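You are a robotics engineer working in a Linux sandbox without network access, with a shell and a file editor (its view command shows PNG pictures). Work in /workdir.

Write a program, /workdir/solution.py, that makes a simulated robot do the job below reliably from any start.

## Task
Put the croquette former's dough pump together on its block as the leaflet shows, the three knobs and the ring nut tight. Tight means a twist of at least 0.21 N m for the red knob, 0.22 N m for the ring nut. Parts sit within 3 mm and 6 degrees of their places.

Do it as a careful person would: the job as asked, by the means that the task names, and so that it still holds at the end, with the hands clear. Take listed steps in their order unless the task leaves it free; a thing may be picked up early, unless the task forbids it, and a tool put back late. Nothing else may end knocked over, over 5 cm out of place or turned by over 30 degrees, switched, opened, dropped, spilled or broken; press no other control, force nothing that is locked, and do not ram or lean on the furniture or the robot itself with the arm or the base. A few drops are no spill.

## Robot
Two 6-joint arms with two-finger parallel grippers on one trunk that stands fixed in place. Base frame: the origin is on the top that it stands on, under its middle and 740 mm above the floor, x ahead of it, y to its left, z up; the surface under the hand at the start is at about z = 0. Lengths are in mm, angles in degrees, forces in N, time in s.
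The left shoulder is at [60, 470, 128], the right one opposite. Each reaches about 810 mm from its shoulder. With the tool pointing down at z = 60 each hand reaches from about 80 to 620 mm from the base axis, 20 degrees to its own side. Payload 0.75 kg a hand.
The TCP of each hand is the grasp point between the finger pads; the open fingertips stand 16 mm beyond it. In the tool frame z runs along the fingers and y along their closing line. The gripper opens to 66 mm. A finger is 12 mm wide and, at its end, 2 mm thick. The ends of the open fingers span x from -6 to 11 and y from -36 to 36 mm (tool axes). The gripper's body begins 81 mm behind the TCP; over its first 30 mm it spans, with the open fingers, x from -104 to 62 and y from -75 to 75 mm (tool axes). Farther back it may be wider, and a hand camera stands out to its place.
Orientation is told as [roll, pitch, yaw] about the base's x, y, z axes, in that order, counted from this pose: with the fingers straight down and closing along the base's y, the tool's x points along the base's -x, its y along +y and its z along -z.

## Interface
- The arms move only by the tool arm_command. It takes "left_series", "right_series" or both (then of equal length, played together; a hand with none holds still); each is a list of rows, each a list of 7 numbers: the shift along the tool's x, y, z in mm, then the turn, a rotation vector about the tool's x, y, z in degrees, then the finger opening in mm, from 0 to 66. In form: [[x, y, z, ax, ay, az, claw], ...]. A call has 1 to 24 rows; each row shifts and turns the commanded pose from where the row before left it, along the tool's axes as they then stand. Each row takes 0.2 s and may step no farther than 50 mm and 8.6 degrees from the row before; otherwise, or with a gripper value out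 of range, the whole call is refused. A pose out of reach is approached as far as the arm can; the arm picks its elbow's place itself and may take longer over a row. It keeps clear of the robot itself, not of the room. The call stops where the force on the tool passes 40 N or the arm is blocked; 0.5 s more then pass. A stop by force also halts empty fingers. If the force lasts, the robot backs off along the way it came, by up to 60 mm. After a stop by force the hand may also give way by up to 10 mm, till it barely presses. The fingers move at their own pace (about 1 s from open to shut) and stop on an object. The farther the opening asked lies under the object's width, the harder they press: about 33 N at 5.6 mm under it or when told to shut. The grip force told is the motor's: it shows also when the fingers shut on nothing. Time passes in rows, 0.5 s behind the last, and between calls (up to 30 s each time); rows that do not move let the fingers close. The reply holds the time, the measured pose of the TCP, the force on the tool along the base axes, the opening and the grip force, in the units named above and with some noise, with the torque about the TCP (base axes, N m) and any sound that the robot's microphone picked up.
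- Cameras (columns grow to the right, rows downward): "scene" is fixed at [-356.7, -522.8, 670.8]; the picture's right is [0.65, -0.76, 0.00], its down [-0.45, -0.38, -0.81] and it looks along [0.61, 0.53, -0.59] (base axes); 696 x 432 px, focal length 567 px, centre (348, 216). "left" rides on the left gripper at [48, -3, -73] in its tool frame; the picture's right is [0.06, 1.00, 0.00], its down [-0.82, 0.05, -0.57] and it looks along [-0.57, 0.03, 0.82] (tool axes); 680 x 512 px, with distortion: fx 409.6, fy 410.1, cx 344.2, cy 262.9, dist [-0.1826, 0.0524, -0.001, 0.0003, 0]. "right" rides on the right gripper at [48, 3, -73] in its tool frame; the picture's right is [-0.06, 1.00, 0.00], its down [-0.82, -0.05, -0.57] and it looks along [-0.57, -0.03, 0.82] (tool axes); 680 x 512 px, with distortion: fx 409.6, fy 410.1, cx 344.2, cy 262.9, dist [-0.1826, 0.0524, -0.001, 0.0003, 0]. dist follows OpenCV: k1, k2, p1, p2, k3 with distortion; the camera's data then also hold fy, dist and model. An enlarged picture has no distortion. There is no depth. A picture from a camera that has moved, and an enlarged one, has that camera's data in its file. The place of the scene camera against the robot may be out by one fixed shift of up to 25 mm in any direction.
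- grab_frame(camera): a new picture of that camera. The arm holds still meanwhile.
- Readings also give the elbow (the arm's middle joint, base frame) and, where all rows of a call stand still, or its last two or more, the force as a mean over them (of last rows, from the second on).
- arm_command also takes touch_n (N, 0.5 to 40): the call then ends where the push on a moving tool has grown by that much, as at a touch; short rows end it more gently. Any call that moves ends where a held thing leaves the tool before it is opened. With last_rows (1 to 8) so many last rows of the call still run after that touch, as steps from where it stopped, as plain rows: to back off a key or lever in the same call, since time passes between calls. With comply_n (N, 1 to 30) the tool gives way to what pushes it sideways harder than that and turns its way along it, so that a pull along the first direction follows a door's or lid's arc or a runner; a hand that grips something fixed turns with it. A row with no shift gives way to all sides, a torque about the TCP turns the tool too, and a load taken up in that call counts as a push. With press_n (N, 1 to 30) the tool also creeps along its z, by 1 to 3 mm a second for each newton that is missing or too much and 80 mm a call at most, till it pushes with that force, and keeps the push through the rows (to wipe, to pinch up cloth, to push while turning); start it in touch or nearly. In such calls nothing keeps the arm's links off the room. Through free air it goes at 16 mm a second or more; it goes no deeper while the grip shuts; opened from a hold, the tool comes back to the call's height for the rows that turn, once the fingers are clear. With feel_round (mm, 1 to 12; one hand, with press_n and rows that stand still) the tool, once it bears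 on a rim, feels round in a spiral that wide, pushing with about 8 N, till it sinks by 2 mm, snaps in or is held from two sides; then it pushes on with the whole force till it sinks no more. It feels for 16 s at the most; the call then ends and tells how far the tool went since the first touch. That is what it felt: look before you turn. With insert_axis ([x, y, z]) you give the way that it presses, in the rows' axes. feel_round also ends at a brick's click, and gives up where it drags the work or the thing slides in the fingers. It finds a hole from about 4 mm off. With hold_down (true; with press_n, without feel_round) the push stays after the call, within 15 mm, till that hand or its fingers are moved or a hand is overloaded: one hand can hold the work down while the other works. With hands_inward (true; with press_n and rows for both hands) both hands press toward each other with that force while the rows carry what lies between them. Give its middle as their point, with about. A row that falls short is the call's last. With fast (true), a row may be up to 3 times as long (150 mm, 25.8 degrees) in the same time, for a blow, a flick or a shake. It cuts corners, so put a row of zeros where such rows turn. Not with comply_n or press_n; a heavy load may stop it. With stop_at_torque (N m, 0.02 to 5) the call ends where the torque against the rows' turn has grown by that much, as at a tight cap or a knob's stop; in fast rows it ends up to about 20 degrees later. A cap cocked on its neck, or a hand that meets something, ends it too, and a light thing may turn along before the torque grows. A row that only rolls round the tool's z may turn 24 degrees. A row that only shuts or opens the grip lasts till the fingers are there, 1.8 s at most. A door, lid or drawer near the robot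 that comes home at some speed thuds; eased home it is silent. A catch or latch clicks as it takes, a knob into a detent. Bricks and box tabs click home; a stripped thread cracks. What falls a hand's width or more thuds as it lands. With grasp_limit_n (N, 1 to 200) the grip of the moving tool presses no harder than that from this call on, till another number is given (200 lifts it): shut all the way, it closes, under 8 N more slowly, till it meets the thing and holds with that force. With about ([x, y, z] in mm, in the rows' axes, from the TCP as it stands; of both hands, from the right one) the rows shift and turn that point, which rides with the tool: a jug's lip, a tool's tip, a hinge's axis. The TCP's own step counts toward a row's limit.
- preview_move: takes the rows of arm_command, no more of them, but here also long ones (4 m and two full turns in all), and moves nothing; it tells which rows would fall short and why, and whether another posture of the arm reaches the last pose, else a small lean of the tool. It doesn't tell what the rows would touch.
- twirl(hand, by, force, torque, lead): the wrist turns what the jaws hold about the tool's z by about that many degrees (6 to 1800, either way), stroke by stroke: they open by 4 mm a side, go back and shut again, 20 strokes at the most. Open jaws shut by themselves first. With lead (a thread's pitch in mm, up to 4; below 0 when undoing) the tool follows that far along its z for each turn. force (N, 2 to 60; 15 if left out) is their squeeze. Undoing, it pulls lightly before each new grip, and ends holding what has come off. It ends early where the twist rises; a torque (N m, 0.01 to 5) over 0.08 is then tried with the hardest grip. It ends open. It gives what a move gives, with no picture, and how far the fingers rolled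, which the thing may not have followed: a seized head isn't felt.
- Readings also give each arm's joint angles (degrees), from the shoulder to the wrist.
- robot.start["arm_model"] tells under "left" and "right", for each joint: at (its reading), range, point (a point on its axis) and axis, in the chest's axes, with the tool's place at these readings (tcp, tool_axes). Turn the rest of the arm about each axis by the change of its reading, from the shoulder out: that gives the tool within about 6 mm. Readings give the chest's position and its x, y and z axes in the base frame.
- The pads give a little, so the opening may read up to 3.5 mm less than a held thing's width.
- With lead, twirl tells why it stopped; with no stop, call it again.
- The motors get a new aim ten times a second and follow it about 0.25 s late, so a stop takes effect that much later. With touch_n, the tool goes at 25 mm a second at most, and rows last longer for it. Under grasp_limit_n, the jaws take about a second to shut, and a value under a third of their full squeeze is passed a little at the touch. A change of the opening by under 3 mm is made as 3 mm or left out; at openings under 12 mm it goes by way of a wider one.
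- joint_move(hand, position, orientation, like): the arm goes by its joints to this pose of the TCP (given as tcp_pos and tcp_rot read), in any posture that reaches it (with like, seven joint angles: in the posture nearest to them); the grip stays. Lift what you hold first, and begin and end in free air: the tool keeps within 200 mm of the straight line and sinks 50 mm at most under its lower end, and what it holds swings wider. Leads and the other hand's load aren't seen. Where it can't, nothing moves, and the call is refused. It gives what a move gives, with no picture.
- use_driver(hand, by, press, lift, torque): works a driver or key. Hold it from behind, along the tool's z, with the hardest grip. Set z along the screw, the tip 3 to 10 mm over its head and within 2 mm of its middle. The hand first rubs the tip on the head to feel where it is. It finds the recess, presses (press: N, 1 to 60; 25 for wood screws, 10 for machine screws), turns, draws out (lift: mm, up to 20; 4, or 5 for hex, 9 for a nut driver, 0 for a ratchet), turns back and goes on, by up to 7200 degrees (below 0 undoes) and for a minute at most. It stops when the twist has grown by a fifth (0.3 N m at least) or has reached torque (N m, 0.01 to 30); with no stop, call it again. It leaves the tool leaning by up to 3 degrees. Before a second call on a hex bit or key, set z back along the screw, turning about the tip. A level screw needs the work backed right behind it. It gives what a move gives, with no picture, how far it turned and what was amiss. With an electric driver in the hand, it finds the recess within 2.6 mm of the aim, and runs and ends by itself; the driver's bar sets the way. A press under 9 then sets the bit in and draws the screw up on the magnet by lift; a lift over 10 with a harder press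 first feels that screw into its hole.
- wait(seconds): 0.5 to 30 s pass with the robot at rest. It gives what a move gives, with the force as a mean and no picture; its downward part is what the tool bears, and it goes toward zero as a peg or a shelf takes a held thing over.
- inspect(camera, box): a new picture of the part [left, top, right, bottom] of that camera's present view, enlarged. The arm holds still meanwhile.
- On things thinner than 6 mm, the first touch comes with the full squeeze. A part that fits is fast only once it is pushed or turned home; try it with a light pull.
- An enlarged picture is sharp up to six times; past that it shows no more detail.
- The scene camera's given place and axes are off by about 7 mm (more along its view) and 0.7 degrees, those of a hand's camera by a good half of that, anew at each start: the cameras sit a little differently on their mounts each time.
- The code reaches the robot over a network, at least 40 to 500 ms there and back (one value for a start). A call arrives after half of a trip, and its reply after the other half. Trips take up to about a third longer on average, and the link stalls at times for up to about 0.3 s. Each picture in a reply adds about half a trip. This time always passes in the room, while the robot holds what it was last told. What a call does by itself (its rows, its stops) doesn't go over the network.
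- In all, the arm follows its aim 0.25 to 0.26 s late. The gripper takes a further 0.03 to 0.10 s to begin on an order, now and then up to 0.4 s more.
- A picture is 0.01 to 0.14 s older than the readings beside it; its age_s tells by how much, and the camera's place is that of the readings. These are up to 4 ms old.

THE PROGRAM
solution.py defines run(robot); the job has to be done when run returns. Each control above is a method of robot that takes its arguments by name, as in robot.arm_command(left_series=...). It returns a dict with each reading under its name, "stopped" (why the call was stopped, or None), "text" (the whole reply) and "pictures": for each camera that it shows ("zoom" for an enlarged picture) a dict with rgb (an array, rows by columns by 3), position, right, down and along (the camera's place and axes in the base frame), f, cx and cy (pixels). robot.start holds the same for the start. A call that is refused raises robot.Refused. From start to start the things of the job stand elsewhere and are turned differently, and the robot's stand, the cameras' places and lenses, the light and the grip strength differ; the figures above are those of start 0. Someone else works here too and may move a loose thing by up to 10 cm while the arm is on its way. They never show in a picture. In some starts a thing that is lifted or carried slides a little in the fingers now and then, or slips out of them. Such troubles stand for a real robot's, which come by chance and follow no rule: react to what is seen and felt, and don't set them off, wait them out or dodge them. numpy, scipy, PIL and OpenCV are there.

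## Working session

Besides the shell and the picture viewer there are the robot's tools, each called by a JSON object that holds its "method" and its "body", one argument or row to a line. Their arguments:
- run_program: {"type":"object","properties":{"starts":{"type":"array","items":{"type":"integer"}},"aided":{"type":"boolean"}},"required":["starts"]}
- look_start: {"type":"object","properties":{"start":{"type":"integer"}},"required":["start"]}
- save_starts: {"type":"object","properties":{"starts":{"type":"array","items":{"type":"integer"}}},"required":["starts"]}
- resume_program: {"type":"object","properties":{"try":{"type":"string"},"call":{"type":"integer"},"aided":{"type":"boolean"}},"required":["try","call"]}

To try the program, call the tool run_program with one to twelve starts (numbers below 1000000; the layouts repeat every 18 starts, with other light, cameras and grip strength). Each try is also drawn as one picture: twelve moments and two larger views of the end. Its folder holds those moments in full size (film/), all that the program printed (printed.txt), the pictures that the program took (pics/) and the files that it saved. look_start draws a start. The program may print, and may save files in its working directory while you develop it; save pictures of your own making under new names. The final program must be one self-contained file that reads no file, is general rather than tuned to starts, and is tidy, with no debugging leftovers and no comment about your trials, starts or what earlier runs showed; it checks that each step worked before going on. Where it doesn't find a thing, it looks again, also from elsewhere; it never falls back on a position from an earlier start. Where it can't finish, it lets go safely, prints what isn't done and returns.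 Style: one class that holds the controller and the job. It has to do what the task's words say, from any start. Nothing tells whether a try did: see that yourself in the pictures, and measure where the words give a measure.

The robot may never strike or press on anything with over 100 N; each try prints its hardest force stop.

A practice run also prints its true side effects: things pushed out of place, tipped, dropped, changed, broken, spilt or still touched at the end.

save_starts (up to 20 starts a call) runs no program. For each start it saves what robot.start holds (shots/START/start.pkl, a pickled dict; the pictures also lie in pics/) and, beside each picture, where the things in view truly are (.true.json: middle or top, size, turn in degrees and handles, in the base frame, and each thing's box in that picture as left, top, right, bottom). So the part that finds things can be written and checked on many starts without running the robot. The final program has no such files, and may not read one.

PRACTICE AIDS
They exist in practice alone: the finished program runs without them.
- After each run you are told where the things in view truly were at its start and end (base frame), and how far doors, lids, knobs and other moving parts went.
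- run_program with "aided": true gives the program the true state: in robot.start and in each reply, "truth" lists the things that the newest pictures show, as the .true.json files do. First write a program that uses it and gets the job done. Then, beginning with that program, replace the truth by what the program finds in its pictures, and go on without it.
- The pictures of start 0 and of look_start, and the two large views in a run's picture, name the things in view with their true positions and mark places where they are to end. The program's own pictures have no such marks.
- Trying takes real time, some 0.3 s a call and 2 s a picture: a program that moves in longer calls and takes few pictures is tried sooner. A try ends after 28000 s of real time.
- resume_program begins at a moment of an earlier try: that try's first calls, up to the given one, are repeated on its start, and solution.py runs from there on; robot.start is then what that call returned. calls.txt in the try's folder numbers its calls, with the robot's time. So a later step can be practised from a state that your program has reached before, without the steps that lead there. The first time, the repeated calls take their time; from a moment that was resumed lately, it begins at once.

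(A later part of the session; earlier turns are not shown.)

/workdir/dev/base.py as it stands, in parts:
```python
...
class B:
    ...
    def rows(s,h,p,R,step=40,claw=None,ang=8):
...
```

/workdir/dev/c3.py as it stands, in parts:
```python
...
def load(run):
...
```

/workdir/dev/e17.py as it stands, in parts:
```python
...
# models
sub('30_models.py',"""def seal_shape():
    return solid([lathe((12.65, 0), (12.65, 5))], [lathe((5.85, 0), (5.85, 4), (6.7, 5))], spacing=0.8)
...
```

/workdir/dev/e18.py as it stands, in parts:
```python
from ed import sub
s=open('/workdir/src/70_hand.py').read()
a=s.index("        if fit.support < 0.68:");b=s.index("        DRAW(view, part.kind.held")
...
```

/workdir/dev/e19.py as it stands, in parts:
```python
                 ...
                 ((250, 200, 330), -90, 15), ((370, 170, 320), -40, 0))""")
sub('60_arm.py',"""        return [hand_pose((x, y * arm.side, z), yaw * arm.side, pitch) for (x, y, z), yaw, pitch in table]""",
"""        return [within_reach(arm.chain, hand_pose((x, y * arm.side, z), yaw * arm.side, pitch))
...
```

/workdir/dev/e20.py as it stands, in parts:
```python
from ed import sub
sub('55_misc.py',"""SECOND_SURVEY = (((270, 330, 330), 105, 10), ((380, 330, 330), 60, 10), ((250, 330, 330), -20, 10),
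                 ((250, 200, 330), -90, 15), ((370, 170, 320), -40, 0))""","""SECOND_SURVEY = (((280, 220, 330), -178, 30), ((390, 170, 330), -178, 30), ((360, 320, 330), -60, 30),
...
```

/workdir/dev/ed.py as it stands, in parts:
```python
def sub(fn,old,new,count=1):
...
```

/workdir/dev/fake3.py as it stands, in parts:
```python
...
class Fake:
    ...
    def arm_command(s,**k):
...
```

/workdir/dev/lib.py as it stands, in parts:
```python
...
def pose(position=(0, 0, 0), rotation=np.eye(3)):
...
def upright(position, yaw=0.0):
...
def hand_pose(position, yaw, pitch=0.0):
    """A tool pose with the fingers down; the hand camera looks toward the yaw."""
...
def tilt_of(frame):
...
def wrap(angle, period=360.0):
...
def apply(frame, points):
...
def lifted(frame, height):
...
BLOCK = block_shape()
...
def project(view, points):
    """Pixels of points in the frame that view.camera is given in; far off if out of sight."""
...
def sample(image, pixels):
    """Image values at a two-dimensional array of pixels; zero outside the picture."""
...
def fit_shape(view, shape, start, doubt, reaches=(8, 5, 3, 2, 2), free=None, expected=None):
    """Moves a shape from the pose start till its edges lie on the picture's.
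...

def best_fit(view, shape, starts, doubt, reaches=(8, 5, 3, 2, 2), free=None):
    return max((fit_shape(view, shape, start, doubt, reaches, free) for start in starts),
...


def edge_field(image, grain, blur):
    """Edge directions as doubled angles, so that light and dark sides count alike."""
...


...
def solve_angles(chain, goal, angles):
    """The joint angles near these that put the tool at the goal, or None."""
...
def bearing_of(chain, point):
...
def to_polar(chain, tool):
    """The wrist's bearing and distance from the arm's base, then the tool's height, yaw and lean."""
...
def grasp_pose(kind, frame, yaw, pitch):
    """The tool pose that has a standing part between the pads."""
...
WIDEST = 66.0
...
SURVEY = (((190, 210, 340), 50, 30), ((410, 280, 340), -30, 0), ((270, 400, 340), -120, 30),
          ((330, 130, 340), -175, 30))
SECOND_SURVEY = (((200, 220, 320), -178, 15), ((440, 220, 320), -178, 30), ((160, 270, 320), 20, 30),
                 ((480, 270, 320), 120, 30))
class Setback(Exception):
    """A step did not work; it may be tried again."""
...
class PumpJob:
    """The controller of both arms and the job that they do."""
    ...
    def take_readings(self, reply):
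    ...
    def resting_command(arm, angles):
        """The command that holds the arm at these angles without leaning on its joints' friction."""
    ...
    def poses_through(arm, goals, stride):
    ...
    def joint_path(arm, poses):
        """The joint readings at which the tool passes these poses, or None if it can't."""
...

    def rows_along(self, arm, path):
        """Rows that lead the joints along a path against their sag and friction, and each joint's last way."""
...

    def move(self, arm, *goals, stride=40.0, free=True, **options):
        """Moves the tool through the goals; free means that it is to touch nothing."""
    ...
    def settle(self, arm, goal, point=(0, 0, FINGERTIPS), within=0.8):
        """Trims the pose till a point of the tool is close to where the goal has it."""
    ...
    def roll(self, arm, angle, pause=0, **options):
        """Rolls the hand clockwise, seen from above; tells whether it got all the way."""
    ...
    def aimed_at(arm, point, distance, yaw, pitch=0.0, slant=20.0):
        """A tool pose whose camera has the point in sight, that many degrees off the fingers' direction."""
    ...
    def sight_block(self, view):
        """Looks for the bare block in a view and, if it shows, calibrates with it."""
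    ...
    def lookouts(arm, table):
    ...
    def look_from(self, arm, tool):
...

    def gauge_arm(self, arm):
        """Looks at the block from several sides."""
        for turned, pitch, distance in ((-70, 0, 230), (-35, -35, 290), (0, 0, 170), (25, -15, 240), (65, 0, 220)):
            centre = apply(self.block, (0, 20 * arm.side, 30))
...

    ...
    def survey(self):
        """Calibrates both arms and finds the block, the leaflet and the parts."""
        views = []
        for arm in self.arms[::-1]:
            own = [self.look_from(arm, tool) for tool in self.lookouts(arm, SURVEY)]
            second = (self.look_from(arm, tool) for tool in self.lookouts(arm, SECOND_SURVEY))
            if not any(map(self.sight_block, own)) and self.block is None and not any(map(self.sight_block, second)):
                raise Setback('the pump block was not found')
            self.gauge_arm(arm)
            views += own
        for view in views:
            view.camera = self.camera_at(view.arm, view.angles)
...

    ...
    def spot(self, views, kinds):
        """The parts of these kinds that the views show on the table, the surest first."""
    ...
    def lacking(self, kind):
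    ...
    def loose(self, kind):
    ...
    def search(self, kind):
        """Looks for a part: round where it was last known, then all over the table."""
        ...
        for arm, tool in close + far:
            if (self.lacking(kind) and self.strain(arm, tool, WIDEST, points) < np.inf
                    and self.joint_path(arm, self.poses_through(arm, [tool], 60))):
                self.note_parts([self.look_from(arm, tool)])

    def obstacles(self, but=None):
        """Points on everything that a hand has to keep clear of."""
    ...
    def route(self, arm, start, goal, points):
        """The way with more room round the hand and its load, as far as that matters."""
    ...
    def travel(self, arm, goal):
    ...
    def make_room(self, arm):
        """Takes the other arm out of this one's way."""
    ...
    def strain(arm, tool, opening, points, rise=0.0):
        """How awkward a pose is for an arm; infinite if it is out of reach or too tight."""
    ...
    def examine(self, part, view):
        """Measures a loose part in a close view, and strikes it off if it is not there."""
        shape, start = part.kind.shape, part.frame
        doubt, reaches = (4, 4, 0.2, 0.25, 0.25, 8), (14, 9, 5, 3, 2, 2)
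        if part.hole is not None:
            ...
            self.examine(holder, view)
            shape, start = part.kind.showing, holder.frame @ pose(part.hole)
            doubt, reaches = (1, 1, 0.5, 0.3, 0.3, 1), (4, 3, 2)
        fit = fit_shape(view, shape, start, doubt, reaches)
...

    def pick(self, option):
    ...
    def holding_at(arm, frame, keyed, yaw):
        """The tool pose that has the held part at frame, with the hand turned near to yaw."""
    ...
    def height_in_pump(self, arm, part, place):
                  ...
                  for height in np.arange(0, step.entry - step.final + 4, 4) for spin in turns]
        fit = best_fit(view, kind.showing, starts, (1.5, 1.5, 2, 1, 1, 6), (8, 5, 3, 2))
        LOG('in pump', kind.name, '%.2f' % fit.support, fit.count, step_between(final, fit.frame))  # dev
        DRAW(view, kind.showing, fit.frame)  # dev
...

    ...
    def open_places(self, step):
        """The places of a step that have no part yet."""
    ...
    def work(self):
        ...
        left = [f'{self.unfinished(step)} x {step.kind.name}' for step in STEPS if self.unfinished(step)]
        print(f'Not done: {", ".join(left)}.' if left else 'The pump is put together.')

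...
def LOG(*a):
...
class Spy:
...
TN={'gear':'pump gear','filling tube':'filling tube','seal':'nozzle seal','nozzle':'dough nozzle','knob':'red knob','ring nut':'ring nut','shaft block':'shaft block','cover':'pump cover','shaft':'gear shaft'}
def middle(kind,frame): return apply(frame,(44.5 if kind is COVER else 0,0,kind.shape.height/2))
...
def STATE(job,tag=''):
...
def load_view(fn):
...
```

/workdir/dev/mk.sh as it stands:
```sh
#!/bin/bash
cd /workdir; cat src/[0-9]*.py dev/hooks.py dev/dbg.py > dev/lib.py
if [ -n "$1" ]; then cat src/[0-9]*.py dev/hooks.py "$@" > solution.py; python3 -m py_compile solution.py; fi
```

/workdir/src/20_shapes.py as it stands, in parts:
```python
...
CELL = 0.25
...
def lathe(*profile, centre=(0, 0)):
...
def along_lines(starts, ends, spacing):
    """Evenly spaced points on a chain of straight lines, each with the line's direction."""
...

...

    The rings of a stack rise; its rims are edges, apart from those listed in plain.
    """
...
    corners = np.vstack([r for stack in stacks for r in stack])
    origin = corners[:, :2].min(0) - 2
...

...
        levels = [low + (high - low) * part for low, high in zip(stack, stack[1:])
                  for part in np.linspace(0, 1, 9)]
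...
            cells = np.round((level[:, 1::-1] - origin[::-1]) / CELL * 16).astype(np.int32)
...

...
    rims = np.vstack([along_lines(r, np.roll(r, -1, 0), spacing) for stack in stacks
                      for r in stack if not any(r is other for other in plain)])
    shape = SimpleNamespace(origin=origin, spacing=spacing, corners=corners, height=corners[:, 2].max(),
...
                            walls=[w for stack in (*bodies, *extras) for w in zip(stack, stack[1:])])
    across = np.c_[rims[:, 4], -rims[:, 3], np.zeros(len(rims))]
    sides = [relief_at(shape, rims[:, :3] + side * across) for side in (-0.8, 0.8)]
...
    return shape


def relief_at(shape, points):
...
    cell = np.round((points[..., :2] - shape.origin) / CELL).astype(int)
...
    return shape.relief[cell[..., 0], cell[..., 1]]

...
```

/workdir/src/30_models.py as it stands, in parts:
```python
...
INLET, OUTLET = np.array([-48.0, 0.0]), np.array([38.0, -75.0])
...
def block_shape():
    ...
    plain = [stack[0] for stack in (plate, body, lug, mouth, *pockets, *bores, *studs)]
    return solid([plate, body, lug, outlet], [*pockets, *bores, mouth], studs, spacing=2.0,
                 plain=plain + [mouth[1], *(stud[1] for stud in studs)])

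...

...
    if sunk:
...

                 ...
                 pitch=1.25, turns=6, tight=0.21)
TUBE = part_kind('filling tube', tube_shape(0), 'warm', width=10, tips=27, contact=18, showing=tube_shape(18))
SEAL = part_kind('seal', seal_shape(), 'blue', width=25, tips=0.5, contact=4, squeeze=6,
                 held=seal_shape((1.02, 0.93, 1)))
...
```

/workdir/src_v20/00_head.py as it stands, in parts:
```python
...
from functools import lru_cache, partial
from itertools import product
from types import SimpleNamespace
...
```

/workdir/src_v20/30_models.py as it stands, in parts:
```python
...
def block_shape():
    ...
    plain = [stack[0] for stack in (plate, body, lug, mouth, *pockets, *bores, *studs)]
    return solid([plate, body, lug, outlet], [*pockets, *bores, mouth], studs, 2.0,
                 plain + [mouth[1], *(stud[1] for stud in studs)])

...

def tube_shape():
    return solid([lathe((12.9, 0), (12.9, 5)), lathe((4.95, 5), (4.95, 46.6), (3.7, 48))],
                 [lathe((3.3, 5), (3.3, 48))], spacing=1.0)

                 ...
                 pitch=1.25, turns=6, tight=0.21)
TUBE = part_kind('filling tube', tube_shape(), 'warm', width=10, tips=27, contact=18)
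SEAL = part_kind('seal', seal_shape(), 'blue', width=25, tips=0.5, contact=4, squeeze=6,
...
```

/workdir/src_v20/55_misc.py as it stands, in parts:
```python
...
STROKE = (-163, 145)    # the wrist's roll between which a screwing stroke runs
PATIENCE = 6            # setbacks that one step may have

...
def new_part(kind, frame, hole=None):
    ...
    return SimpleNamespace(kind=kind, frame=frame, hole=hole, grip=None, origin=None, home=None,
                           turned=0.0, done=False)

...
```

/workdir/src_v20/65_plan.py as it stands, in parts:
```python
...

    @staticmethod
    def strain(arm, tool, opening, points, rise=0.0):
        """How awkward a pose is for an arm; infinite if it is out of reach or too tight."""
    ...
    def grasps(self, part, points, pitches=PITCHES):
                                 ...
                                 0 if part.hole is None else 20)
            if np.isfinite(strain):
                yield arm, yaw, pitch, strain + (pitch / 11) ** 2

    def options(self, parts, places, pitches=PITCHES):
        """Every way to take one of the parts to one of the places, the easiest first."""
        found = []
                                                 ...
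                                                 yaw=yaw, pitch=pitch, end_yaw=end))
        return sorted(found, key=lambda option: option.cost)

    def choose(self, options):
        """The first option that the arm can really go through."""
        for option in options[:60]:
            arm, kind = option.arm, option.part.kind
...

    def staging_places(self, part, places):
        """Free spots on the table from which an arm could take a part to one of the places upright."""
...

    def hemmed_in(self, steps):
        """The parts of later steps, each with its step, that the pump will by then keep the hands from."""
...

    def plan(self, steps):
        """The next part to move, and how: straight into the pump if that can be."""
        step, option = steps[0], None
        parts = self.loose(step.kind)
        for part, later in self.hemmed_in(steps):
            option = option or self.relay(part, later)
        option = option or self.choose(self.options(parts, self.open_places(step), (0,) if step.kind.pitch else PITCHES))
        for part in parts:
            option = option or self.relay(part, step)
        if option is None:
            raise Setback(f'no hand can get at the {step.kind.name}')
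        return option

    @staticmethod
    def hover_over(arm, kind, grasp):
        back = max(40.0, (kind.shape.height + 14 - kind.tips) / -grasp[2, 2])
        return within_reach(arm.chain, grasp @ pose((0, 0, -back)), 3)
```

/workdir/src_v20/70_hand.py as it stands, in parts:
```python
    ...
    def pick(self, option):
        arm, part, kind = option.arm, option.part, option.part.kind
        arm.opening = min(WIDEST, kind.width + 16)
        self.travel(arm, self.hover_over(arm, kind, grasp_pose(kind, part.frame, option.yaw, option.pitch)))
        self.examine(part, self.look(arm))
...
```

View /workdir/view/a.png

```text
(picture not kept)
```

```bash
cd /workdir/dev; cp -r ../src /workdir/src_v20; python3 - <<'E'
from ed import sub
# shapes: floor relief
s=open('../src/20_shapes.py').read()
a=s.index('def solid(')
s=s[:a]+'''def solid(bodies, holes=(), extras=(), hollows=(), spacing=1.5, plain=()):
    """An edge model from stacks of rings: bodies, holes cut from above, extras on top, hollows below.

    The rings of a stack rise; its rims are edges, apart from those listed in plain.
    """
    stacks = [*bodies, *holes, *extras, *hollows]
    corners = np.vstack([r for stack in stacks for r in stack])
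    origin = corners[:, :2].min(0) - 2
    size = ((corners[:, :2].max(0) + 2 - origin) / CELL).astype(int)

    def layer(stack, blank, order):
        heights = np.full(size, blank, np.float32)
        levels = [low + (high - low) * part for low, high in zip(stack, stack[1:])
                  for part in np.linspace(0, 1, 9)]
        for level in levels[::order]:
            cells = np.round((level[:, 1::-1] - origin[::-1]) / CELL * 16).astype(np.int32)
            cv2.fillPoly(heights, [cells], float(level[0, 2]), shift=4)
        return heights

    top = np.min([np.max([layer(stack, 0, 1) for stack in bodies], 0),
                  *(layer(stack, 1e3, -1) for stack in holes)], 0)
    top = np.max([top, *(layer(stack, 0, 1) for stack in extras)], 0)
    bottom = np.max([np.min([layer(stack, 1e3, -1) for stack in bodies], 0),
                     *(layer(stack, 0, 1) for stack in hollows)], 0)
    rims = np.vstack([along_lines(r, np.roll(r, -1, 0), spacing) for stack in stacks
                      for r in stack if not any(r is other for other in plain)])
    shape = SimpleNamespace(origin=origin, spacing=spacing, corners=corners, height=corners[:, 2].max(),
                            relief=np.dstack([cv2.dilate(bottom, None), cv2.erode(top, None)]),
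                            walls=[w for stack in (*bodies, *extras) for w in zip(stack, stack[1:])])
    across = np.c_[rims[:, 4], -rims[:, 3], np.zeros(len(rims))]
    sides = [relief_at(shape, rims[:, :3] + side * across) for side in (-0.8, 0.8)]
    shape.rims = rims[np.abs(sides[0] - sides[1]).max(1) > 0.2]
    return shape


def relief_at(shape, points):
    """The heights of a shape's underside and top at these points."""
    cell = np.round((points[..., :2] - shape.origin) / CELL).astype(int)
    cell = np.clip(cell, 0, np.array(shape.relief.shape[:2]) - 1)
    return shape.relief[cell[..., 0], cell[..., 1]]


def edges_seen(shape, eye):
    """The rims and outlines of a shape that an eye in its frame sees: points and directions."""
    edges = [shape.rims]
    for low, high in shape.walls:
        normal = np.cross(np.roll(low, -1, 0) - low, high - low)
        facing = np.einsum('ij,ij->i', normal, eye - low) > 0
        if high[0, 2] - low[0, 2] > 2 * shape.spacing:
            edges += [along_lines(low[i:i + 1], high[i:i + 1], shape.spacing)
                      for i in np.flatnonzero(facing != np.roll(facing, 1))]
    edges = np.vstack(edges)
    ray = eye - edges[:, :3]
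    ray /= norm(ray, axis=1)[:, None]
    path = edges[:, None, :3] + ray[:, None] * np.arange(1.0, 1.6 * max(shape.height, 24), 0.7)[:, None]
    bottom, top = np.moveaxis(relief_at(shape, path), 2, 0)
    return edges[((path[..., 2] >= top) | (path[..., 2] <= bottom)).all(1)]
'''
open('../src/20_shapes.py','w').write(s)
sub('30_models.py','''[*pockets, *bores, mouth], studs, 2.0,
                 plain + [mouth[1]''','''[*pockets, *bores, mouth], studs, spacing=2.0,
                 plain=plain + [mouth[1]''')
sub('30_models.py','''def tube_shape():
    return solid([lathe((12.9, 0), (12.9, 5)), lathe((4.95, 5), (4.95, 46.6), (3.7, 48))],
                 [lathe((3.3, 5), (3.3, 48))], spacing=1.0)''','''def tube_shape(sunk):
    pipe = lathe((4.95, max(5, sunk)), (4.95, 46.6), (3.7, 48))
    if sunk:
        return solid([pipe], [lathe((3.3, sunk), (3.3, 48))], spacing=0.8, plain=pipe[:1])
    return solid([lathe((12.9, 0), (12.9, 5)), pipe], [lathe((3.3, 0), (3.3, 48))], spacing=1.0)''')
sub('30_models.py',"tube_shape(), 'warm', width=10, tips=27, contact=18)","tube_shape(0), 'warm', width=10, tips=27, contact=18, showing=tube_shape(18))")
E
bash mk.sh; OMP_NUM_THREADS=1 python3 sp2.py; cat > pump1.py <<'E'
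from lib import *
import re,lib
# re-run height_in_pump for the tube on logged pictures
for run in sorted(glob.glob('/workdir/runs/0[12][08]_start*')):
    if not os.path.exists(run+'/out.txt'): continue
    n=None
    for l in open(run+'/out.txt'):
        m=re.search(r'picture (\d+)',l)
        if m: n=int(m[1])
        if 'in pump filling' in l:
            v=load_view(run+'/v%03d.pkl'%n);final=v.block@upright((*OUTLET,46))
            fits=[fit_shape(v,TUBE.showing,lifted(final,h),(1.5,1.5,2,1,1,6),(8,5,3,2)) for h in range(0,22,4)]
            print(run[-10:],' '.join('%.2f@%.0f'%(f.support,f.frame[2,3]-46) for f in fits),max(fits,key=lambda f:f.support).frame[:2,3]-final[:2,3])
E
python3 pump1.py
```

```text
cpu [10, 6, 9, 9, 8, 8, 9, 11, 8, 7, 6, 8]
shaft block   41 true pct [0.68 0.7  0.74 0.78 0.84 0.92] <.38: 0  false 39 [0.55 0.55 0.52 0.52 0.45 0.45 0.45 0.39]
gear          106 true pct [0.   0.55 0.59 0.61 0.64 0.68] <.38: 1  false 338 [0.38 0.37 0.37 0.35 0.35 0.34 0.34 0.34]
knob          183 true pct [0.   0.56 0.62 0.66 0.7  0.72] <.38: 1  false 2 [0.25 0.11]
filling tube  59 true pct [0.61 0.62 0.63 0.66 0.69 0.74] <.38: 0  false 139 [0.44 0.37 0.35 0.29 0.28 0.27 0.27 0.26]
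seal          65 true pct [0.72 0.74 0.75 0.78 0.83 0.87] <.38: 0  false 0 []
nozzle        50 true pct [0.59 0.67 0.7  0.73 0.77 0.8 ] <.38: 0  false 562 [0.36 0.36 0.36 0.35 0.35 0.35 0.35 0.35]
ring nut      64 true pct [0.53 0.76 0.79 0.8  0.82 0.86] <.38: 0  false 205 [0.5  0.5  0.49 0.48 0.48 0.45 0.44 0.44]
018_start0 0.75@-0 0.79@1 0.40@9 0.30@12 0.20@16 0.14@21 [-0.46  0.09]
018_start1 0.72@1 0.73@2 0.60@9 0.52@12 0.47@16 0.36@19 [-0.3  -0.08]
018_start5 0.77@1 0.78@2 0.48@8 0.42@12 0.29@15 0.20@20 [-0.8  0.1]
018_start7 0.64@-0 0.64@1 0.54@7 0.41@12 0.46@16 0.42@18 [-0.03  0.5 ]
20_start13 0.72@2 0.68@2 0.66@6 0.46@14 0.46@17 0.46@20 [-0.7  -0.45]
20_start39 0.80@1 0.77@2 0.56@7 0.43@12 0.30@16 0.25@19 [0.17 0.57]
20_start42 0.69@0 0.63@2 0.64@8 0.67@11 0.45@14 0.34@19 [-0.23  0.12]
20_start44 0.71@1 0.66@2 0.54@9 0.51@12 0.46@17 0.40@21 [-0.09 -0.62]
20_start45 0.80@1 0.76@2 0.55@7 0.42@12 0.36@16 0.27@19 [-0.12 -0.02]
20_start46 0.65@-0 0.58@2 0.49@9 0.53@13 0.45@17 0.41@21 [ 0.05 -0.42]
20_start48 0.65@-0 0.64@0 0.52@9 0.48@12 0.51@16 0.45@20 [ 0.07 -0.01]
20_start48 0.81@-1 0.69@1 0.58@5 0.44@12 0.31@16 0.25@19 [-0.51 -0.5 ]
20_start50 0.67@1 0.68@2 0.46@10 0.55@13 0.53@15 0.45@20 [-0.74 -0.33]
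20_start51 0.71@1 0.69@2 0.51@9 0.56@14 0.60@16 0.51@19 [-0.5  -0.84]
20_start52 0.76@0 0.51@4 0.43@9 0.31@12 0.20@16 0.16@20 [-1.41  0.81]
```

```bash
cd /workdir/dev; python3 - <<'E'
from ed import sub
s=open('../src/40_vision.py').read()
a=s.index('def best_fit');b=s.index('def edge_field')
open('../src/40_vision.py','w').write(s[:a]+s[b:])
sub('70_hand.py',"""        fit = best_fit(view, kind.showing, starts, (1.5, 1.5, 2, 1, 1, 6), (8, 5, 3, 2))
""","""        fit = max((fit_shape(view, kind.showing, start, (1.5, 1.5, 2, 1, 1, 6), (8, 5, 3, 2)) for start in starts),
                  key=lambda fit: fit.support * min(1.0, fit.count / 40) - 0.005 * fit.frame[2, 3])
""")
sub('70_hand.py',"""        shape, start = part.kind.shape, part.frame
""","""        shape, start = part.kind.showing if part.frame[2, 3] > 3 else part.kind.shape, part.frame
""")
sub('70_hand.py',"""            shape, start = part.kind.showing, holder.frame @ pose(part.hole)
            doubt, reaches = (1, 1, 0.5, 0.3, 0.3, 1), (4, 3, 2)""","""            start, doubt, reaches = holder.frame @ pose(part.hole), (1, 1, 0.5, 0.3, 0.3, 1), (4, 3, 2)""")
sub('62_where.py','''        views = []
        for arm in self.arms[::-1]:
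            own = [self.look_from(arm, tool) for tool in self.lookouts(arm, SURVEY)]
            second = (self.look_from(arm, tool) for tool in self.lookouts(arm, SECOND_SURVEY))
            if not any(map(self.sight_block, own)) and self.block is None and not any(map(self.sight_block, second)):
                raise Setback('the pump block was not found')
            self.gauge_arm(arm)
            views += own
''','''        self.find_block()
        views = []
        for arm in self.arms[::-1]:
            self.gauge_arm(arm)
            views += [self.look_from(arm, tool) for tool in self.lookouts(arm, SURVEY)]
''')
sub('60_arm.py','''    def gauge_arm(self, arm):
        """Looks at the block from several sides."""
''','''    def find_block(self):
        """Looks over the middle of the table, where both hands reach, till the block shows."""
        for arm, (x, y) in product(self.arms[::-1], ((280, 20), (280, -110), (280, 150), (390, 20), (190, 20))):
            point = np.array([x, -y * arm.side, 30.0])
            tool = self.aimed_at(arm, point, 340, bearing_of(arm.chain, point), -20, 22)
            if self.can_reach(arm, tool) and self.sight_block(self.look_from(arm, tool)):
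                return
        raise Setback('the pump block was not found')

    def gauge_arm(self, arm):
        """Looks at the block from several sides."""
''')
sub('60_arm.py','''    def rows_along(self''','''    def can_reach(self, arm, tool):
        return self.joint_path(arm, self.poses_through(arm, [tool], 60)) is not None

    def rows_along(self''')
sub('62_where.py','''            if (self.lacking(kind) and self.strain(arm, tool, WIDEST, points) < np.inf
                    and self.joint_path(arm, self.poses_through(arm, [tool], 60))):''','''            if self.lacking(kind) and self.strain(arm, tool, WIDEST, points) < np.inf and self.can_reach(arm, tool):''')
E
bash mk.sh; python3 - <<'E'
from lib import *
st=pickle.load(open('/workdir/shots/3/start.pkl','rb'))
job=PumpJob(SimpleNamespace(start=st))
v=load_view('/workdir/runs/016_start3/v001.pkl')
for arm in job.arms[::-1]:
  for (x,y) in ((280, 20), (280, -110), (280, 150), (390, 20), (190, 20)):
    point = np.array([x, -y * arm.side, 30.0]);tool=job.aimed_at(arm, point, 340, bearing_of(arm.chain, point), -20, 22)
    v.camera=tool@arm.mount
    vis=[(sample(v.free,project(v,BLOCK.rims[None,:,:3]+(*b,0)))>.9).mean() for b in ((257,-50),(257,0),(307,0),(307,50),(257,100),(307,100))]
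    print(arm.name,point,tool[:3,3],to_polar(arm.chain,tool),job.can_reach(arm,tool),solve_angles(arm.chain,tool,arm.angles)[4].round(),np.array(vis))
E
```

```text
right [280.  20.  30.] [ 217.98 -126.34  230.67] [ 65.2  310.05 230.67   0.62   0.22 -20.  ] True 67.0 [0.79 0.91 0.97 1.   0.86 1.  ]
right [ 280. -110.   30.] [ 200.01 -247.34  230.67] [ 57.58 194.84 230.67   0.99   0.35 -20.  ] True 71.0 [0.87 0.8  0.95 0.93 0.65 0.86]
right [280. 150.  30.] [230.03  -0.88 230.67] [ 70.01 430.8  230.67   0.45   0.16 -20.  ] True 73.0 [0.11 0.33 0.41 0.73 0.86 0.93]
right [390.  20.  30.] [ 304.02 -113.67  230.67] [ 55.51 363.68 230.67   0.53   0.19 -20.  ] True 68.0 [0.37 0.67 0.84 0.85 0.75 0.8 ]
right [190.  20.  30.] [ 152.5  -134.45  230.67] [ 73.44 279.93 230.67   1.43   2.03 -19.97] True 67.0 [0.88 0.95 0.86 0.72 0.95 0.73]
left [280. -20.  30.] [217.96 125.32 229.42] [-65.3  310.91 229.42  -0.52  -0.18 -20.  ] True 67.0 [0.93 0.94 0.97 0.89 0.64 0.77]
left [280. 110.  30.] [200.11 246.33 229.42] [-57.74 195.69 229.42  -0.83  -0.29 -20.  ] True 70.0 [0.72 0.82 0.95 0.98 0.94 1.  ]
left [ 280. -150.   30.] [229.92  -0.13 229.42] [-70.09 431.66 229.42  -0.38  -0.13 -20.  ] True 73.0 [0.73 0.53 0.61 0.43 0.06 0.21]
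left [390. -20.  30.] [304.17 112.67 229.42] [-55.59 364.54 229.42  -0.45  -0.16 -20.  ] True 68.0 [0.68 0.72 0.84 0.7  0.38 0.52]
left [190. -20.  30.] [152.31 133.45 229.42] [-73.56 280.79 229.42  -1.32  -1.99 -19.97] True 67.0 [0.97 0.92 0.78 0.61 0.63 0.57]
```

```bash
cd /workdir/dev; python3 - <<'E'
from ed import sub
s=open('../src/65_plan.py').read()
a=s.index('    def staging_places');b=s.index('    def hemmed_in')
s=s[:a]+'''    def upright_strain(self, arm, kind, frame, opening, points):
        return min(self.strain(arm, grasp_pose(kind, frame, yaw, 0), opening, points) for yaw in range(-180, 180, 30))

    def free_spots(self, arm, kind, points):
        """Clear spots on the table where an arm takes a part with ease, those toward the other arm first."""
        spots = [upright((x, y * arm.side, 0)) for x in range(120, 481, 40) for y in range(-60, 381, 40)]
        spots.sort(key=lambda spot: norm(spot[:2, 3] - self.arms[arm.side > 0].chain.shoulder[:2]))
        return (spot for spot in spots if norm(points[:, :2] - spot[:2, 3], axis=1).min() > kind.radius + 25
                and self.upright_strain(arm, kind, spot, kind.width + 16, points) < 1.5)

    def relays(self, part, step):
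        """Ways to take a part to a spot from where it goes on into the pump, costed for the whole way."""
        kind, points = part.kind, self.obstacles()
        onward, arm = min(((self.upright_strain(arm, kind, place.frame, kind.width + 8, points), arm)
                           for arm in self.arms for place in self.open_places(step)), key=lambda entry: entry[0])
        options = self.options([part], [new_place(spot, 10) for spot in islice(self.free_spots(arm, kind, points), 4)])
        for option in options:
            option.cost += DETOUR + min(onward, 20)
        return options

'''+s[b:]
a=s.index('    def plan(self');b=s.index('    @staticmethod\n    def hover_over')
s=s[:a]+'''    def plan(self, steps):
        """The next part to move, and how: straight into the pump, unless a stop on the way is far easier."""
        step, parts = steps[0], self.loose(steps[0].kind)
        for part, later in self.hemmed_in(steps):
            option = self.choose(self.relays(part, later))
            if option:
                return option
        options = self.options(parts, self.open_places(step), (0,) if step.kind.pitch else PITCHES)
        if all(option.cost > DETOUR for option in options):
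            options += [option for part in parts for option in self.relays(part, step)]
        option = self.choose(options)
        if option is None:
            raise Setback(f'no hand can get at the {step.kind.name}')
        return option

'''+s[b:]
s=s.replace('''        """Every way to take one of the parts to one of the places, the easiest first."""''','''        """Every way to take one of the parts to one of the places."""''')
s=s.replace("        return sorted(found, key=lambda option: option.cost)","        return found")
s=s.replace('''        """The first option that the arm can really go through."""
        for option in options[:60]:''','''        """The easiest option that the arm can really go through."""
        for option in sorted(options, key=lambda option: option.cost)[:120]:''')
s=s.replace('''            if np.isfinite(strain):
                yield arm, yaw, pitch, strain + (pitch / 11) ** 2''','''            tried = sum(before.arm is arm and abs(wrap(before.yaw - yaw)) <= 30 and abs(before.pitch - pitch) <= 7
                        for before in part.tried)
            if np.isfinite(strain):
                yield arm, yaw, pitch, strain + (pitch / 11) ** 2 + 2 * tried''')
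open('../src/65_plan.py','w').write(s)
sub('00_head.py','from itertools import product','from itertools import islice, product')
sub('55_misc.py','turned=0.0, done=False)','tried=[], turned=0.0, done=False)')
sub('55_misc.py','PATIENCE = 6 ','DETOUR = 4.5            # how much awkwardness a stop on the table has to save\nPATIENCE = 6 ')
sub('70_hand.py','''        arm.opening = min(WIDEST, kind.width + 16)
        self.travel''','''        part.tried.append(option)
        arm.opening = min(WIDEST, kind.width + 16)
        self.travel''')
E
bash mk.sh dev/whole.py; cd ..; (python3 dev/fake3.py 0 1 2 3 4 5 6 7 > /tmp/f1.txt 2>&1 &  python3 dev/fake3.py 8 10 11 12 13 14 16 17 > /tmp/f2.txt 2>&1; wait); cat /tmp/f1.txt /tmp/f2.txt | sed 's/   */ /g; s/filling //g; s/ring //g; s/The pump is put together.//; s/shaft[^;]*;//g; s/ ;/;/g' | paste - - | cut -c1-420
```

```text
start 0 (307, 50) []:   gear r 2.0 -7; gear r 5.6 -21; cover l 2.8 0; knob l 0.0 0; knob l 0.0 0; knob l 0.0 0; tube l 3.3 -14; seal r 7.1 -7; nozzle r 5.1 -14; nut r 10.6 21 RELAY [ 160. -180.]; nut r 0.8 0;	 t 633 cpu 9
start 1 (307, 50) []:   gear r 2.0 -7; gear r 4.5 -14; cover l 2.2 -7; knob l 0.0 0; knob r 0.0 0; knob l 0.0 0; tube r 2.4 0; seal r 6.4 0; nozzle r 8.7 7; nut r 0.8 0;	 t 612 cpu 8
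start 2 (307, 3) []:   gear r 1.7 0; gear l 2.2 -7; cover l 3.1 0; knob l 0.0 0; knob r 0.0 0; knob l 0.7 0; tube r 1.0 0; seal r 8.9 7; nozzle r 3.8 -14; nut r 0.8 0;	 t 606 cpu 7
start 3 (257, 50) []:   gear r 1.8 0; gear r 2.8 -7; cover l 1.8 0; knob l 0.0 0; knob l 0.1 0; knob l 0.4 0; tube l 1.4 -7; seal r 7.0 -7; nozzle r 2.0 0; nut r 8.3 14 RELAY [ 160. -140.]; nut r 2.3 0;	 t 622 cpu 8
start 4 (307, 3) []:   gear r 1.7 0; gear r 1.9 -7; cover l 0.9 0; knob l 0.0 0; knob l 1.0 0; knob r 9.2 -21 RELAY [ 160. -180.]; knob r 0.0 0; tube r 2.6 -14; seal r 6.6 0; nozzle r 2.0 0; nut r 0.9 0;	 t 621 cpu 8
start 5 (307, 3) []:   gear l 1.7 0; gear r 1.9 0; cover l 0.3 0; knob l 0.0 0; knob l 2.0 0; knob r 6.9 0; tube l 4.9 -21; seal r 6.9 -7; nozzle r 2.2 0; nut r 0.9 0;	 t 608 cpu 8
start 6 (257, 0) []:   gear r 1.8 0; gear r 6.4 -21; cover l 1.9 7; knob l 0.0 0; knob l 0.0 0; knob l 5.8 0; tube r 5.0 -21; seal r 9.1 -14; nozzle r 2.0 0; nut r 1.6 0;	 t 590 cpu 9
start 7 (257, 50) []: seal r 18.8 21 RELAY [ 280. -140.];   gear r 2.2 -7; gear r 3.8 -14; cover l 0.5 0; knob l 0.0 0; knob r 0.0 0; knob l 0.0 0; tube r 2.6 -14; seal r 6.5 0; nozzle r 2.0 0; nut r 0.8 0;	 t 610 cpu 9
start 8 (307, 3) []:   gear r 2.1 -7; gear r 2.8 7; cover l 0.2 0; knob l 0.0 0; knob r 0.4 0; knob l 0.7 0; tube r 1.0 0; seal r 6.4 0; nozzle l 6.6 -21; nut r 0.8 0;	 t 602 cpu 7
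start 10 (307, 3) []:   gear r 1.7 0; gear r 2.4 -7; cover l 8.4 -28; knob l 0.0 0; knob l 0.7 0; knob r 8.1 14 RELAY [ 200. -180.]; knob r 0.0 0; tube r 1.0 0; seal r 8.6 -14; nozzle r 2.0 0; nut r 1.8 0;	 t 606 cpu 7
start 11 (307, 3) []: nozzle r 10.4 0 RELAY [ 160. -180.];   gear r 1.7 0; gear r 1.9 -7; cover l 2.1 0; knob l 0.0 0; knob l 1.6 0; knob l 13.4 -21 RELAY [440. -60.]; knob r 0.7 0; tube r 9.7 -28; seal l 12.4 -21; nozzle r 2.0 0; nut r 0.9 0;	 t 649 cpu 9
start 12 (257, 0) []:   gear l 2.7 7; gear r 9.5 -28; cover l 0.4 0; knob l 0.0 0; knob l 0.0 0; knob l 5.4 0; tube r 1.0 0; seal r 6.4 0; nozzle l 7.1 -21; nut r 0.8 0;	 t 605 cpu 9
start 13 (257, 50) []:   gear l 2.8 -7; gear r 10.9 -28; cover l 19.5 42; knob l 0.0 0; knob l 0.0 0; knob l 1.3 0; tube r 1.0 0; seal r 6.4 0; nozzle r 2.0 0; nut r 0.8 0;	 t 593 cpu 8
start 14 (257, 0) []:   gear r 1.7 0; gear r 1.7 0; cover l 2.9 0; knob l 0.0 0; knob r 0.0 0; knob l 0.6 0; tube r 1.0 0; seal r 6.4 0; nozzle r 2.0 0; nut r 0.9 0;	 t 600 cpu 7
start 16 (257, 0) []:   gear r 1.7 0; gear r 1.7 0; cover l 0.4 0; knob l 0.0 0; knob l 6.3 -7 RELAY [240. 180.]; knob l 0.2 0; knob l 19.7 21 RELAY [400. -20.]; knob r 0.4 0; tube l 3.4 -14; seal l 8.4 -14; nozzle r 2.0 0; nut r 0.8 0;	 t 634 cpu 9
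start 17 (307, 50) []:   gear r 2.1 -7; gear l 3.2 -14; cover l 2.9 0; knob l 0.0 0; knob l 0.0 0; knob l 8.1 -14 RELAY [ 240. -100.]; knob r 0.0 0; tube l 2.6 -14; seal l 12.1 -21; nozzle r 2.1 0; nut r 0.9 0;	 t 620 cpu 10
```

```bash
cd /workdir/dev; cat > x_drop.py <<'E'
def lean_test(job):
    arm=job.arms[1];pts=job.obstacles()
    spots=[np.array((x,y,0.)) for x in range(260,500,20) for y in range(-540,-200,20)]
    s=max(spots,key=lambda s:min(190,norm(pts[:,:2]-s[:2],axis=1).min())-abs(norm(s[:2]-arm.chain.shoulder[:2])-340)*.1)
    LOG('lean spot',s,norm(pts[:,:2]-s[:2],axis=1).min())
    job.make_room(arm);arm.opening=30
    for pitch in (0,40,48,56,-48,-56,-64):
        yaw=bearing_of(arm.chain,s)+(0 if pitch<=0 else 90)
        g=hand_pose(s+(0,0,70),yaw,pitch)
        if not job.can_reach(arm,g): LOG('lean no reach',pitch);continue
        job.travel(arm,g);job.settle(arm,g)
        for z in np.arange(52,-3,-4.):
            job.move(arm,hand_pose(s+(0,0,z),yaw,pitch),stride=3,free=False)
            if arm.tool[2,3]-z>4 and arm.force[2]>3: break
        LOG('LEAN',pitch,'tcp z %.1f'%arm.tool[2,3],'cmd',z,'tilt %.1f'%tilt_of(arm.tool),arm.force)
        job.move(arm,lifted(arm.tool,60))
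def drop(job,kind,rng):
    step=[s for s in STEPS if s.kind is kind][0]
    parts=[p for p in job.loose(kind) if not getattr(p,'gone',0)]
    opt=job.choose(job.options(parts,job.open_places(step),(0,-7,-14,-21)))
    if opt is None: return
    arm,part=opt.arm,opt.part;job.pick(opt);part.gone=1
    goal=lifted(job.holding_at(arm,opt.place.frame,False,opt.end_yaw),opt.place.rise+6)
    way=job.route(arm,arm.tool,goal,job.obstacles(part))
    path=job.joint_path(arm,job.poses_through(arm,way,40));rows,_=job.rows_along(arm,path)
    k=min(len(rows)-3,rng.integers(3,7))
    job.robot.arm_command(**{arm.name+'_series':[[*map(float,r),0. if i<k else kind.width+12.] for i,r in enumerate(rows[:k+2])]})
    r=job.robot.wait(seconds=1.5);job.take_readings(r);arm.held=None;arm.opening=kind.width+12;arm.command=job.resting_command(arm,arm.angles)
    at=(arm.tool@part.grip)[:3,3];was=part.frame[:2,3].copy();part.frame=upright((*at[:2],0))
    others=[middle(p.kind,p.frame) for p in job.loose(kind) if p is not part]
    t=None
    for turned,dist in ((0,300),(-70,300),(50,200),(0,140)):
        point=part.frame[:3,3];tool=job.aimed_at(arm,point,dist,bearing_of(arm.chain,point)+turned,slant=28 if dist>200 else 24)
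        if job.strain(arm,tool,WIDEST,job.obstacles())==np.inf or not job.can_reach(arm,tool): continue
        job.look_from(arm,tool)
        c=[t for t in LAST['truth'] if t['name']==TN[kind.name] and all(norm(apply(inv(job.gauge),t['centre'])[:2]-o[:2])>6 for o in others)]
        if c:
            t=min(c,key=lambda t:norm(np.array(t['centre'][:2])-at[:2]));m=apply(inv(job.gauge),t['centre']);part.frame=upright((*m[:2],0))
            DROPS.append((NPIC[0],kind.name,t,m))
    LOG('DROPPED',kind.name,'from',was,'at',at,'->',t and (t['centre'],t['tilt'],t['yaw'],t['foot_top_z']))
DROPS=[]
def run(robot):
    job=PumpJob(Spy(robot));rng=np.random.default_rng(int(abs(robot.start['left_tcp_pos'][0])*10))
    try:
        job.survey();STATE(job)
        if robot.start['pictures']['scene']['position'][1]<0: lean_test(job)
        for kind in (SHAFT,KNOB,TUBE,NOZZLE,KNOB,GEAR,NUT,SHAFT,KNOB,GEAR,SEAL,COVER):
            try: drop(job,kind,rng)
            except Setback as s:
                LOG('SETBACK',s)
                for a in job.arms: a.held=None
            pickle.dump(DROPS,open('drops.pkl','wb'))
    except Exception: LOG(traceback.format_exc());print('CRASH',traceback.format_exc()[-400:])
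E
bash mk.sh dev/x_drop.py
```

```text
(no output)
```

{"method": "run_program", "body": {
  "starts": [53,2,6,9],
  "aided": true
}}

```text
start 53: the program ran to its end; ended at 29 s after 16 calls; force stops 0; side effects: none; picture: runs/021_start53/film.png
truly, at the start (base frame, mm): gear shaft middle [333.0, -65.0, 28.0], turned -111.0 degrees; pump gear middle [451.0, 6.0, 16.0], turned 120.0 degrees; gear shaft middle [312.0, -121.0, 28.0], turned -111.0 degrees; pump gear middle [151.0, -205.0, 16.0], turned 49.0 degrees; pump cover middle [283.0, 435.0, 17.0], turned 167.0 degrees; filling tube middle [455.0, 75.0, 24.0], turned 172.0 degrees; nozzle seal middle [98.0, 100.0, 3.0], turned -87.0 degrees; dough nozzle middle [425.0, -182.0, 18.0], turned 89.0 degrees; red knob middle [161.0, 80.0, 12.0], turned 135.0 degrees; red knob middle [469.0, 283.0, 12.0], turned 125.0 degrees; red knob middle [453.0, 152.0, 12.0], turned 62.0 degrees; ring nut middle [494.0, -286.0, 8.0], turned -2.0 degrees; shaft block middle [323.0, -93.0, 10.0], turned -111.0 degrees; leaflet middle [674.0, 83.0, 133.0], turned -89.0 degrees
truly, at the end (base frame, mm): gear shaft middle [333.0, -65.0, 28.0], turned -111.0 degrees; pump gear middle [451.0, 6.0, 16.0], turned 120.0 degrees; pump gear middle [151.0, -205.0, 16.0], turned 49.0 degrees; pump cover middle [283.0, 435.0, 17.0], turned 167.0 degrees; filling tube middle [455.0, 75.0, 24.0], turned 172.0 degrees; nozzle seal middle [98.0, 100.0, 3.0], turned -87.0 degrees; dough nozzle middle [425.0, -182.0, 18.0], turned 89.0 degrees; red knob middle [161.0, 80.0, 12.0], turned 135.0 degrees; red knob middle [469.0, 283.0, 12.0], turned 125.0 degrees; red knob middle [453.0, 152.0, 12.0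], turned 62.0 degrees; ring nut middle [494.0, -286.0, 8.0], turned -2.0 degrees; shaft block middle [323.0, -93.0, 10.0], turned -111.0 degrees; leaflet middle [674.0, 83.0, 133.0], turned -89.0 degrees
CRASH y", line 1141, in travel
    self.move(arm, *(self.route(arm, arm.tool, goal, self.obstacles(arm.held)) if self.parts else [goal]))
    ~~~~~~~~~^^^^^^^^^^^^^^^^^^^^^^^^^^^^^^^^^^^^^^^^^^^^^^^^^^^^^^^^^^^^^^^^^^^^^^^^^^^^^^^^^^^^^^^^^^^^^
  File "solution.py", line 874, in move
    raise Setback(f'the {arm.name} arm was held up on its way')
<run_path>.Setback: the right arm was held up on its way

start 2: the program ran to its end; ended at 580 s after 279 calls; force stops 0; side effects: none; picture: runs/021_start2/film.png
truly, at the start (base frame, mm): pump gear middle [471.0, 59.0, 16.0], turned 14.0 degrees; pump gear middle [407.0, -184.0, 16.0], turned -32.0 degrees; pump cover middle [130.0, 169.0, 17.0], turned 94.0 degrees; filling tube middle [497.0, -393.0, 24.0], turned -72.0 degrees; nozzle seal middle [206.0, -435.0, 3.0], turned -151.0 degrees; dough nozzle middle [554.0, -181.0, 18.0], turned -71.0 degrees; red knob middle [483.0, -140.0, 12.0], turned 47.0 degrees; red knob middle [360.0, 454.0, 12.0], turned -28.0 degrees; red knob middle [291.0, 157.0, 12.0], turned 122.0 degrees; ring nut middle [415.0, -299.0, 8.0], turned 68.0 degrees; shaft block middle [203.0, -225.0, 10.0], turned -122.0 degrees; leaflet middle [658.0, 89.0, 133.0], turned -88.0 degrees
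truly, at the end (base frame, mm): gear shaft middle [207.0, -204.0, 35.0], turned -134.0 degrees; pump gear middle [463.0, 63.0, 16.0], turned 14.0 degrees; gear shaft middle [203.0, -302.0, 5.0], turned -26.0 degrees; pump gear middle [404.0, -184.0, 16.0], turned -30.0 degrees; pump cover middle [129.0, 167.0, 17.0], turned 98.0 degrees; filling tube middle [493.0, -384.0, 24.0], turned -68.0 degrees; nozzle seal middle [211.0, -430.0, 3.0], turned -150.0 degrees; dough nozzle middle [550.0, -151.0, 15.0], turned -109.0 degrees; red knob middle [483.0, -139.0, 12.0], turned 42.0 degrees; red knob middle [369.0, 420.0, 12.0], turned -41.0 degrees; red knob middle [269.0, 126.0, 13.0], turned -102.0 degrees; ring nut middle [411.0, -300.0, 8.0], turned 68.0 degrees; shaft block middle [203.0, -225.0, 10.0], turned -122.0 degrees

start 6: the program ran to its end; ended at 491 s after 258 calls; force stops 0; side effects: none; picture: runs/021_start6/film.png
truly, at the start (base frame, mm): gear shaft middle [292.0, -230.0, 28.0], turned -72.0 degrees; pump gear middle [436.0, -229.0, 16.0], turned 180.0 degrees; gear shaft middle [311.0, -287.0, 28.0], turned -72.0 degrees; pump gear middle [91.0, -155.0, 16.0], turned -134.0 degrees; pump cover middle [147.0, 279.0, 17.0], turned -55.0 degrees; filling tube middle [485.0, 0.0, 24.0], turned -130.0 degrees; nozzle seal middle [99.0, -278.0, 3.0], turned 18.0 degrees; dough nozzle middle [390.0, -154.0, 18.0], turned -90.0 degrees; red knob middle [346.0, 186.0, 12.0], turned -17.0 degrees; red knob middle [486.0, 347.0, 12.0], turned -76.0 degrees; red knob middle [501.0, 124.0, 12.0], turned -14.0 degrees; ring nut middle [207.0, -395.0, 8.0], turned -81.0 degrees; shaft block middle [302.0, -258.0, 10.0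], turned -72.0 degrees; leaflet middle [654.0, 3.0, 133.0], turned -92.0 degrees
truly, at the end (base frame, mm): gear shaft middle [299.0, -221.0, 44.0], turned -96.0 degrees; pump gear middle [438.0, -238.0, 16.0], turned 179.0 degrees; gear shaft middle [316.0, -240.0, 44.0], turned -63.0 degrees; pump gear middle [92.0, -154.0, 16.0], turned -134.0 degrees; pump cover middle [181.0, 256.0, 17.0], turned -48.0 degrees; filling tube middle [415.0, -35.0, 9.0], turned 25.0 degrees; nozzle seal middle [101.0, -276.0, 3.0], turned 5.0 degrees; dough nozzle middle [413.0, -168.0, 18.0], turned -91.0 degrees; red knob middle [312.0, 237.0, 12.0], turned 82.0 degrees; red knob middle [472.0, 303.0, 12.0], turned -78.0 degrees; red knob middle [490.0, 128.0, 14.0], turned 4.0 degrees; ring nut middle [207.0, -394.0, 8.0], turned -83.0 degrees; shaft block middle [300.0, -255.0, 10.0], turned -71.0 degrees

start 9: the program ran to its end; ended at 525 s after 272 calls; force stops 0; side effects: none; picture: runs/021_start9/film.png
truly, at the start (base frame, mm): gear shaft middle [371.0, -130.0, 28.0], turned -104.0 degrees; pump gear middle [453.0, 86.0, 16.0], turned 126.0 degrees; gear shaft middle [356.0, -188.0, 28.0], turned -104.0 degrees; pump gear middle [456.0, -276.0, 16.0], turned -73.0 degrees; pump cover middle [126.0, 256.0, 17.0], turned -156.0 degrees; filling tube middle [473.0, 154.0, 24.0], turned 46.0 degrees; nozzle seal middle [410.0, -52.0, 3.0], turned -47.0 degrees; dough nozzle middle [200.0, -146.0, 18.0], turned 149.0 degrees; red knob middle [366.0, 296.0, 12.0], turned -179.0 degrees; red knob middle [459.0, 313.0, 12.0], turned 56.0 degrees; red knob middle [363.0, 393.0, 12.0], turned 82.0 degrees; shaft block middle [363.0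, -159.0, 10.0], turned -104.0 degrees; leaflet middle [664.0, 117.0, 133.0], turned -92.0 degrees
truly, at the end (base frame, mm): gear shaft middle [370.0, -130.0, 28.0], turned -101.0 degrees; pump gear middle [410.0, 124.0, 16.0], turned 110.0 degrees; gear shaft middle [356.0, -188.0, 28.0], turned -86.0 degrees; pump gear middle [451.0, -272.0, 16.0], turned -77.0 degrees; pump cover middle [138.0, 246.0, 17.0], turned -152.0 degrees; filling tube middle [415.0, 79.0, 24.0], turned 106.0 degrees; nozzle seal middle [404.0, -46.0, 3.0], turned -33.0 degrees; dough nozzle middle [190.0, -151.0, 18.0], turned 148.0 degrees; red knob middle [393.0, 303.0, 12.0], turned 98.0 degrees; red knob middle [454.0, 302.0, 12.0], turned 54.0 degrees; red knob middle [273.0, 292.0, 12.0], turned -172.0 degrees; ring nut middle [232.0, -254.0, 8.0], turned 82.0 degrees; shaft block middle [363.0, -160.0, 10.0], turned -103.0 degrees
```

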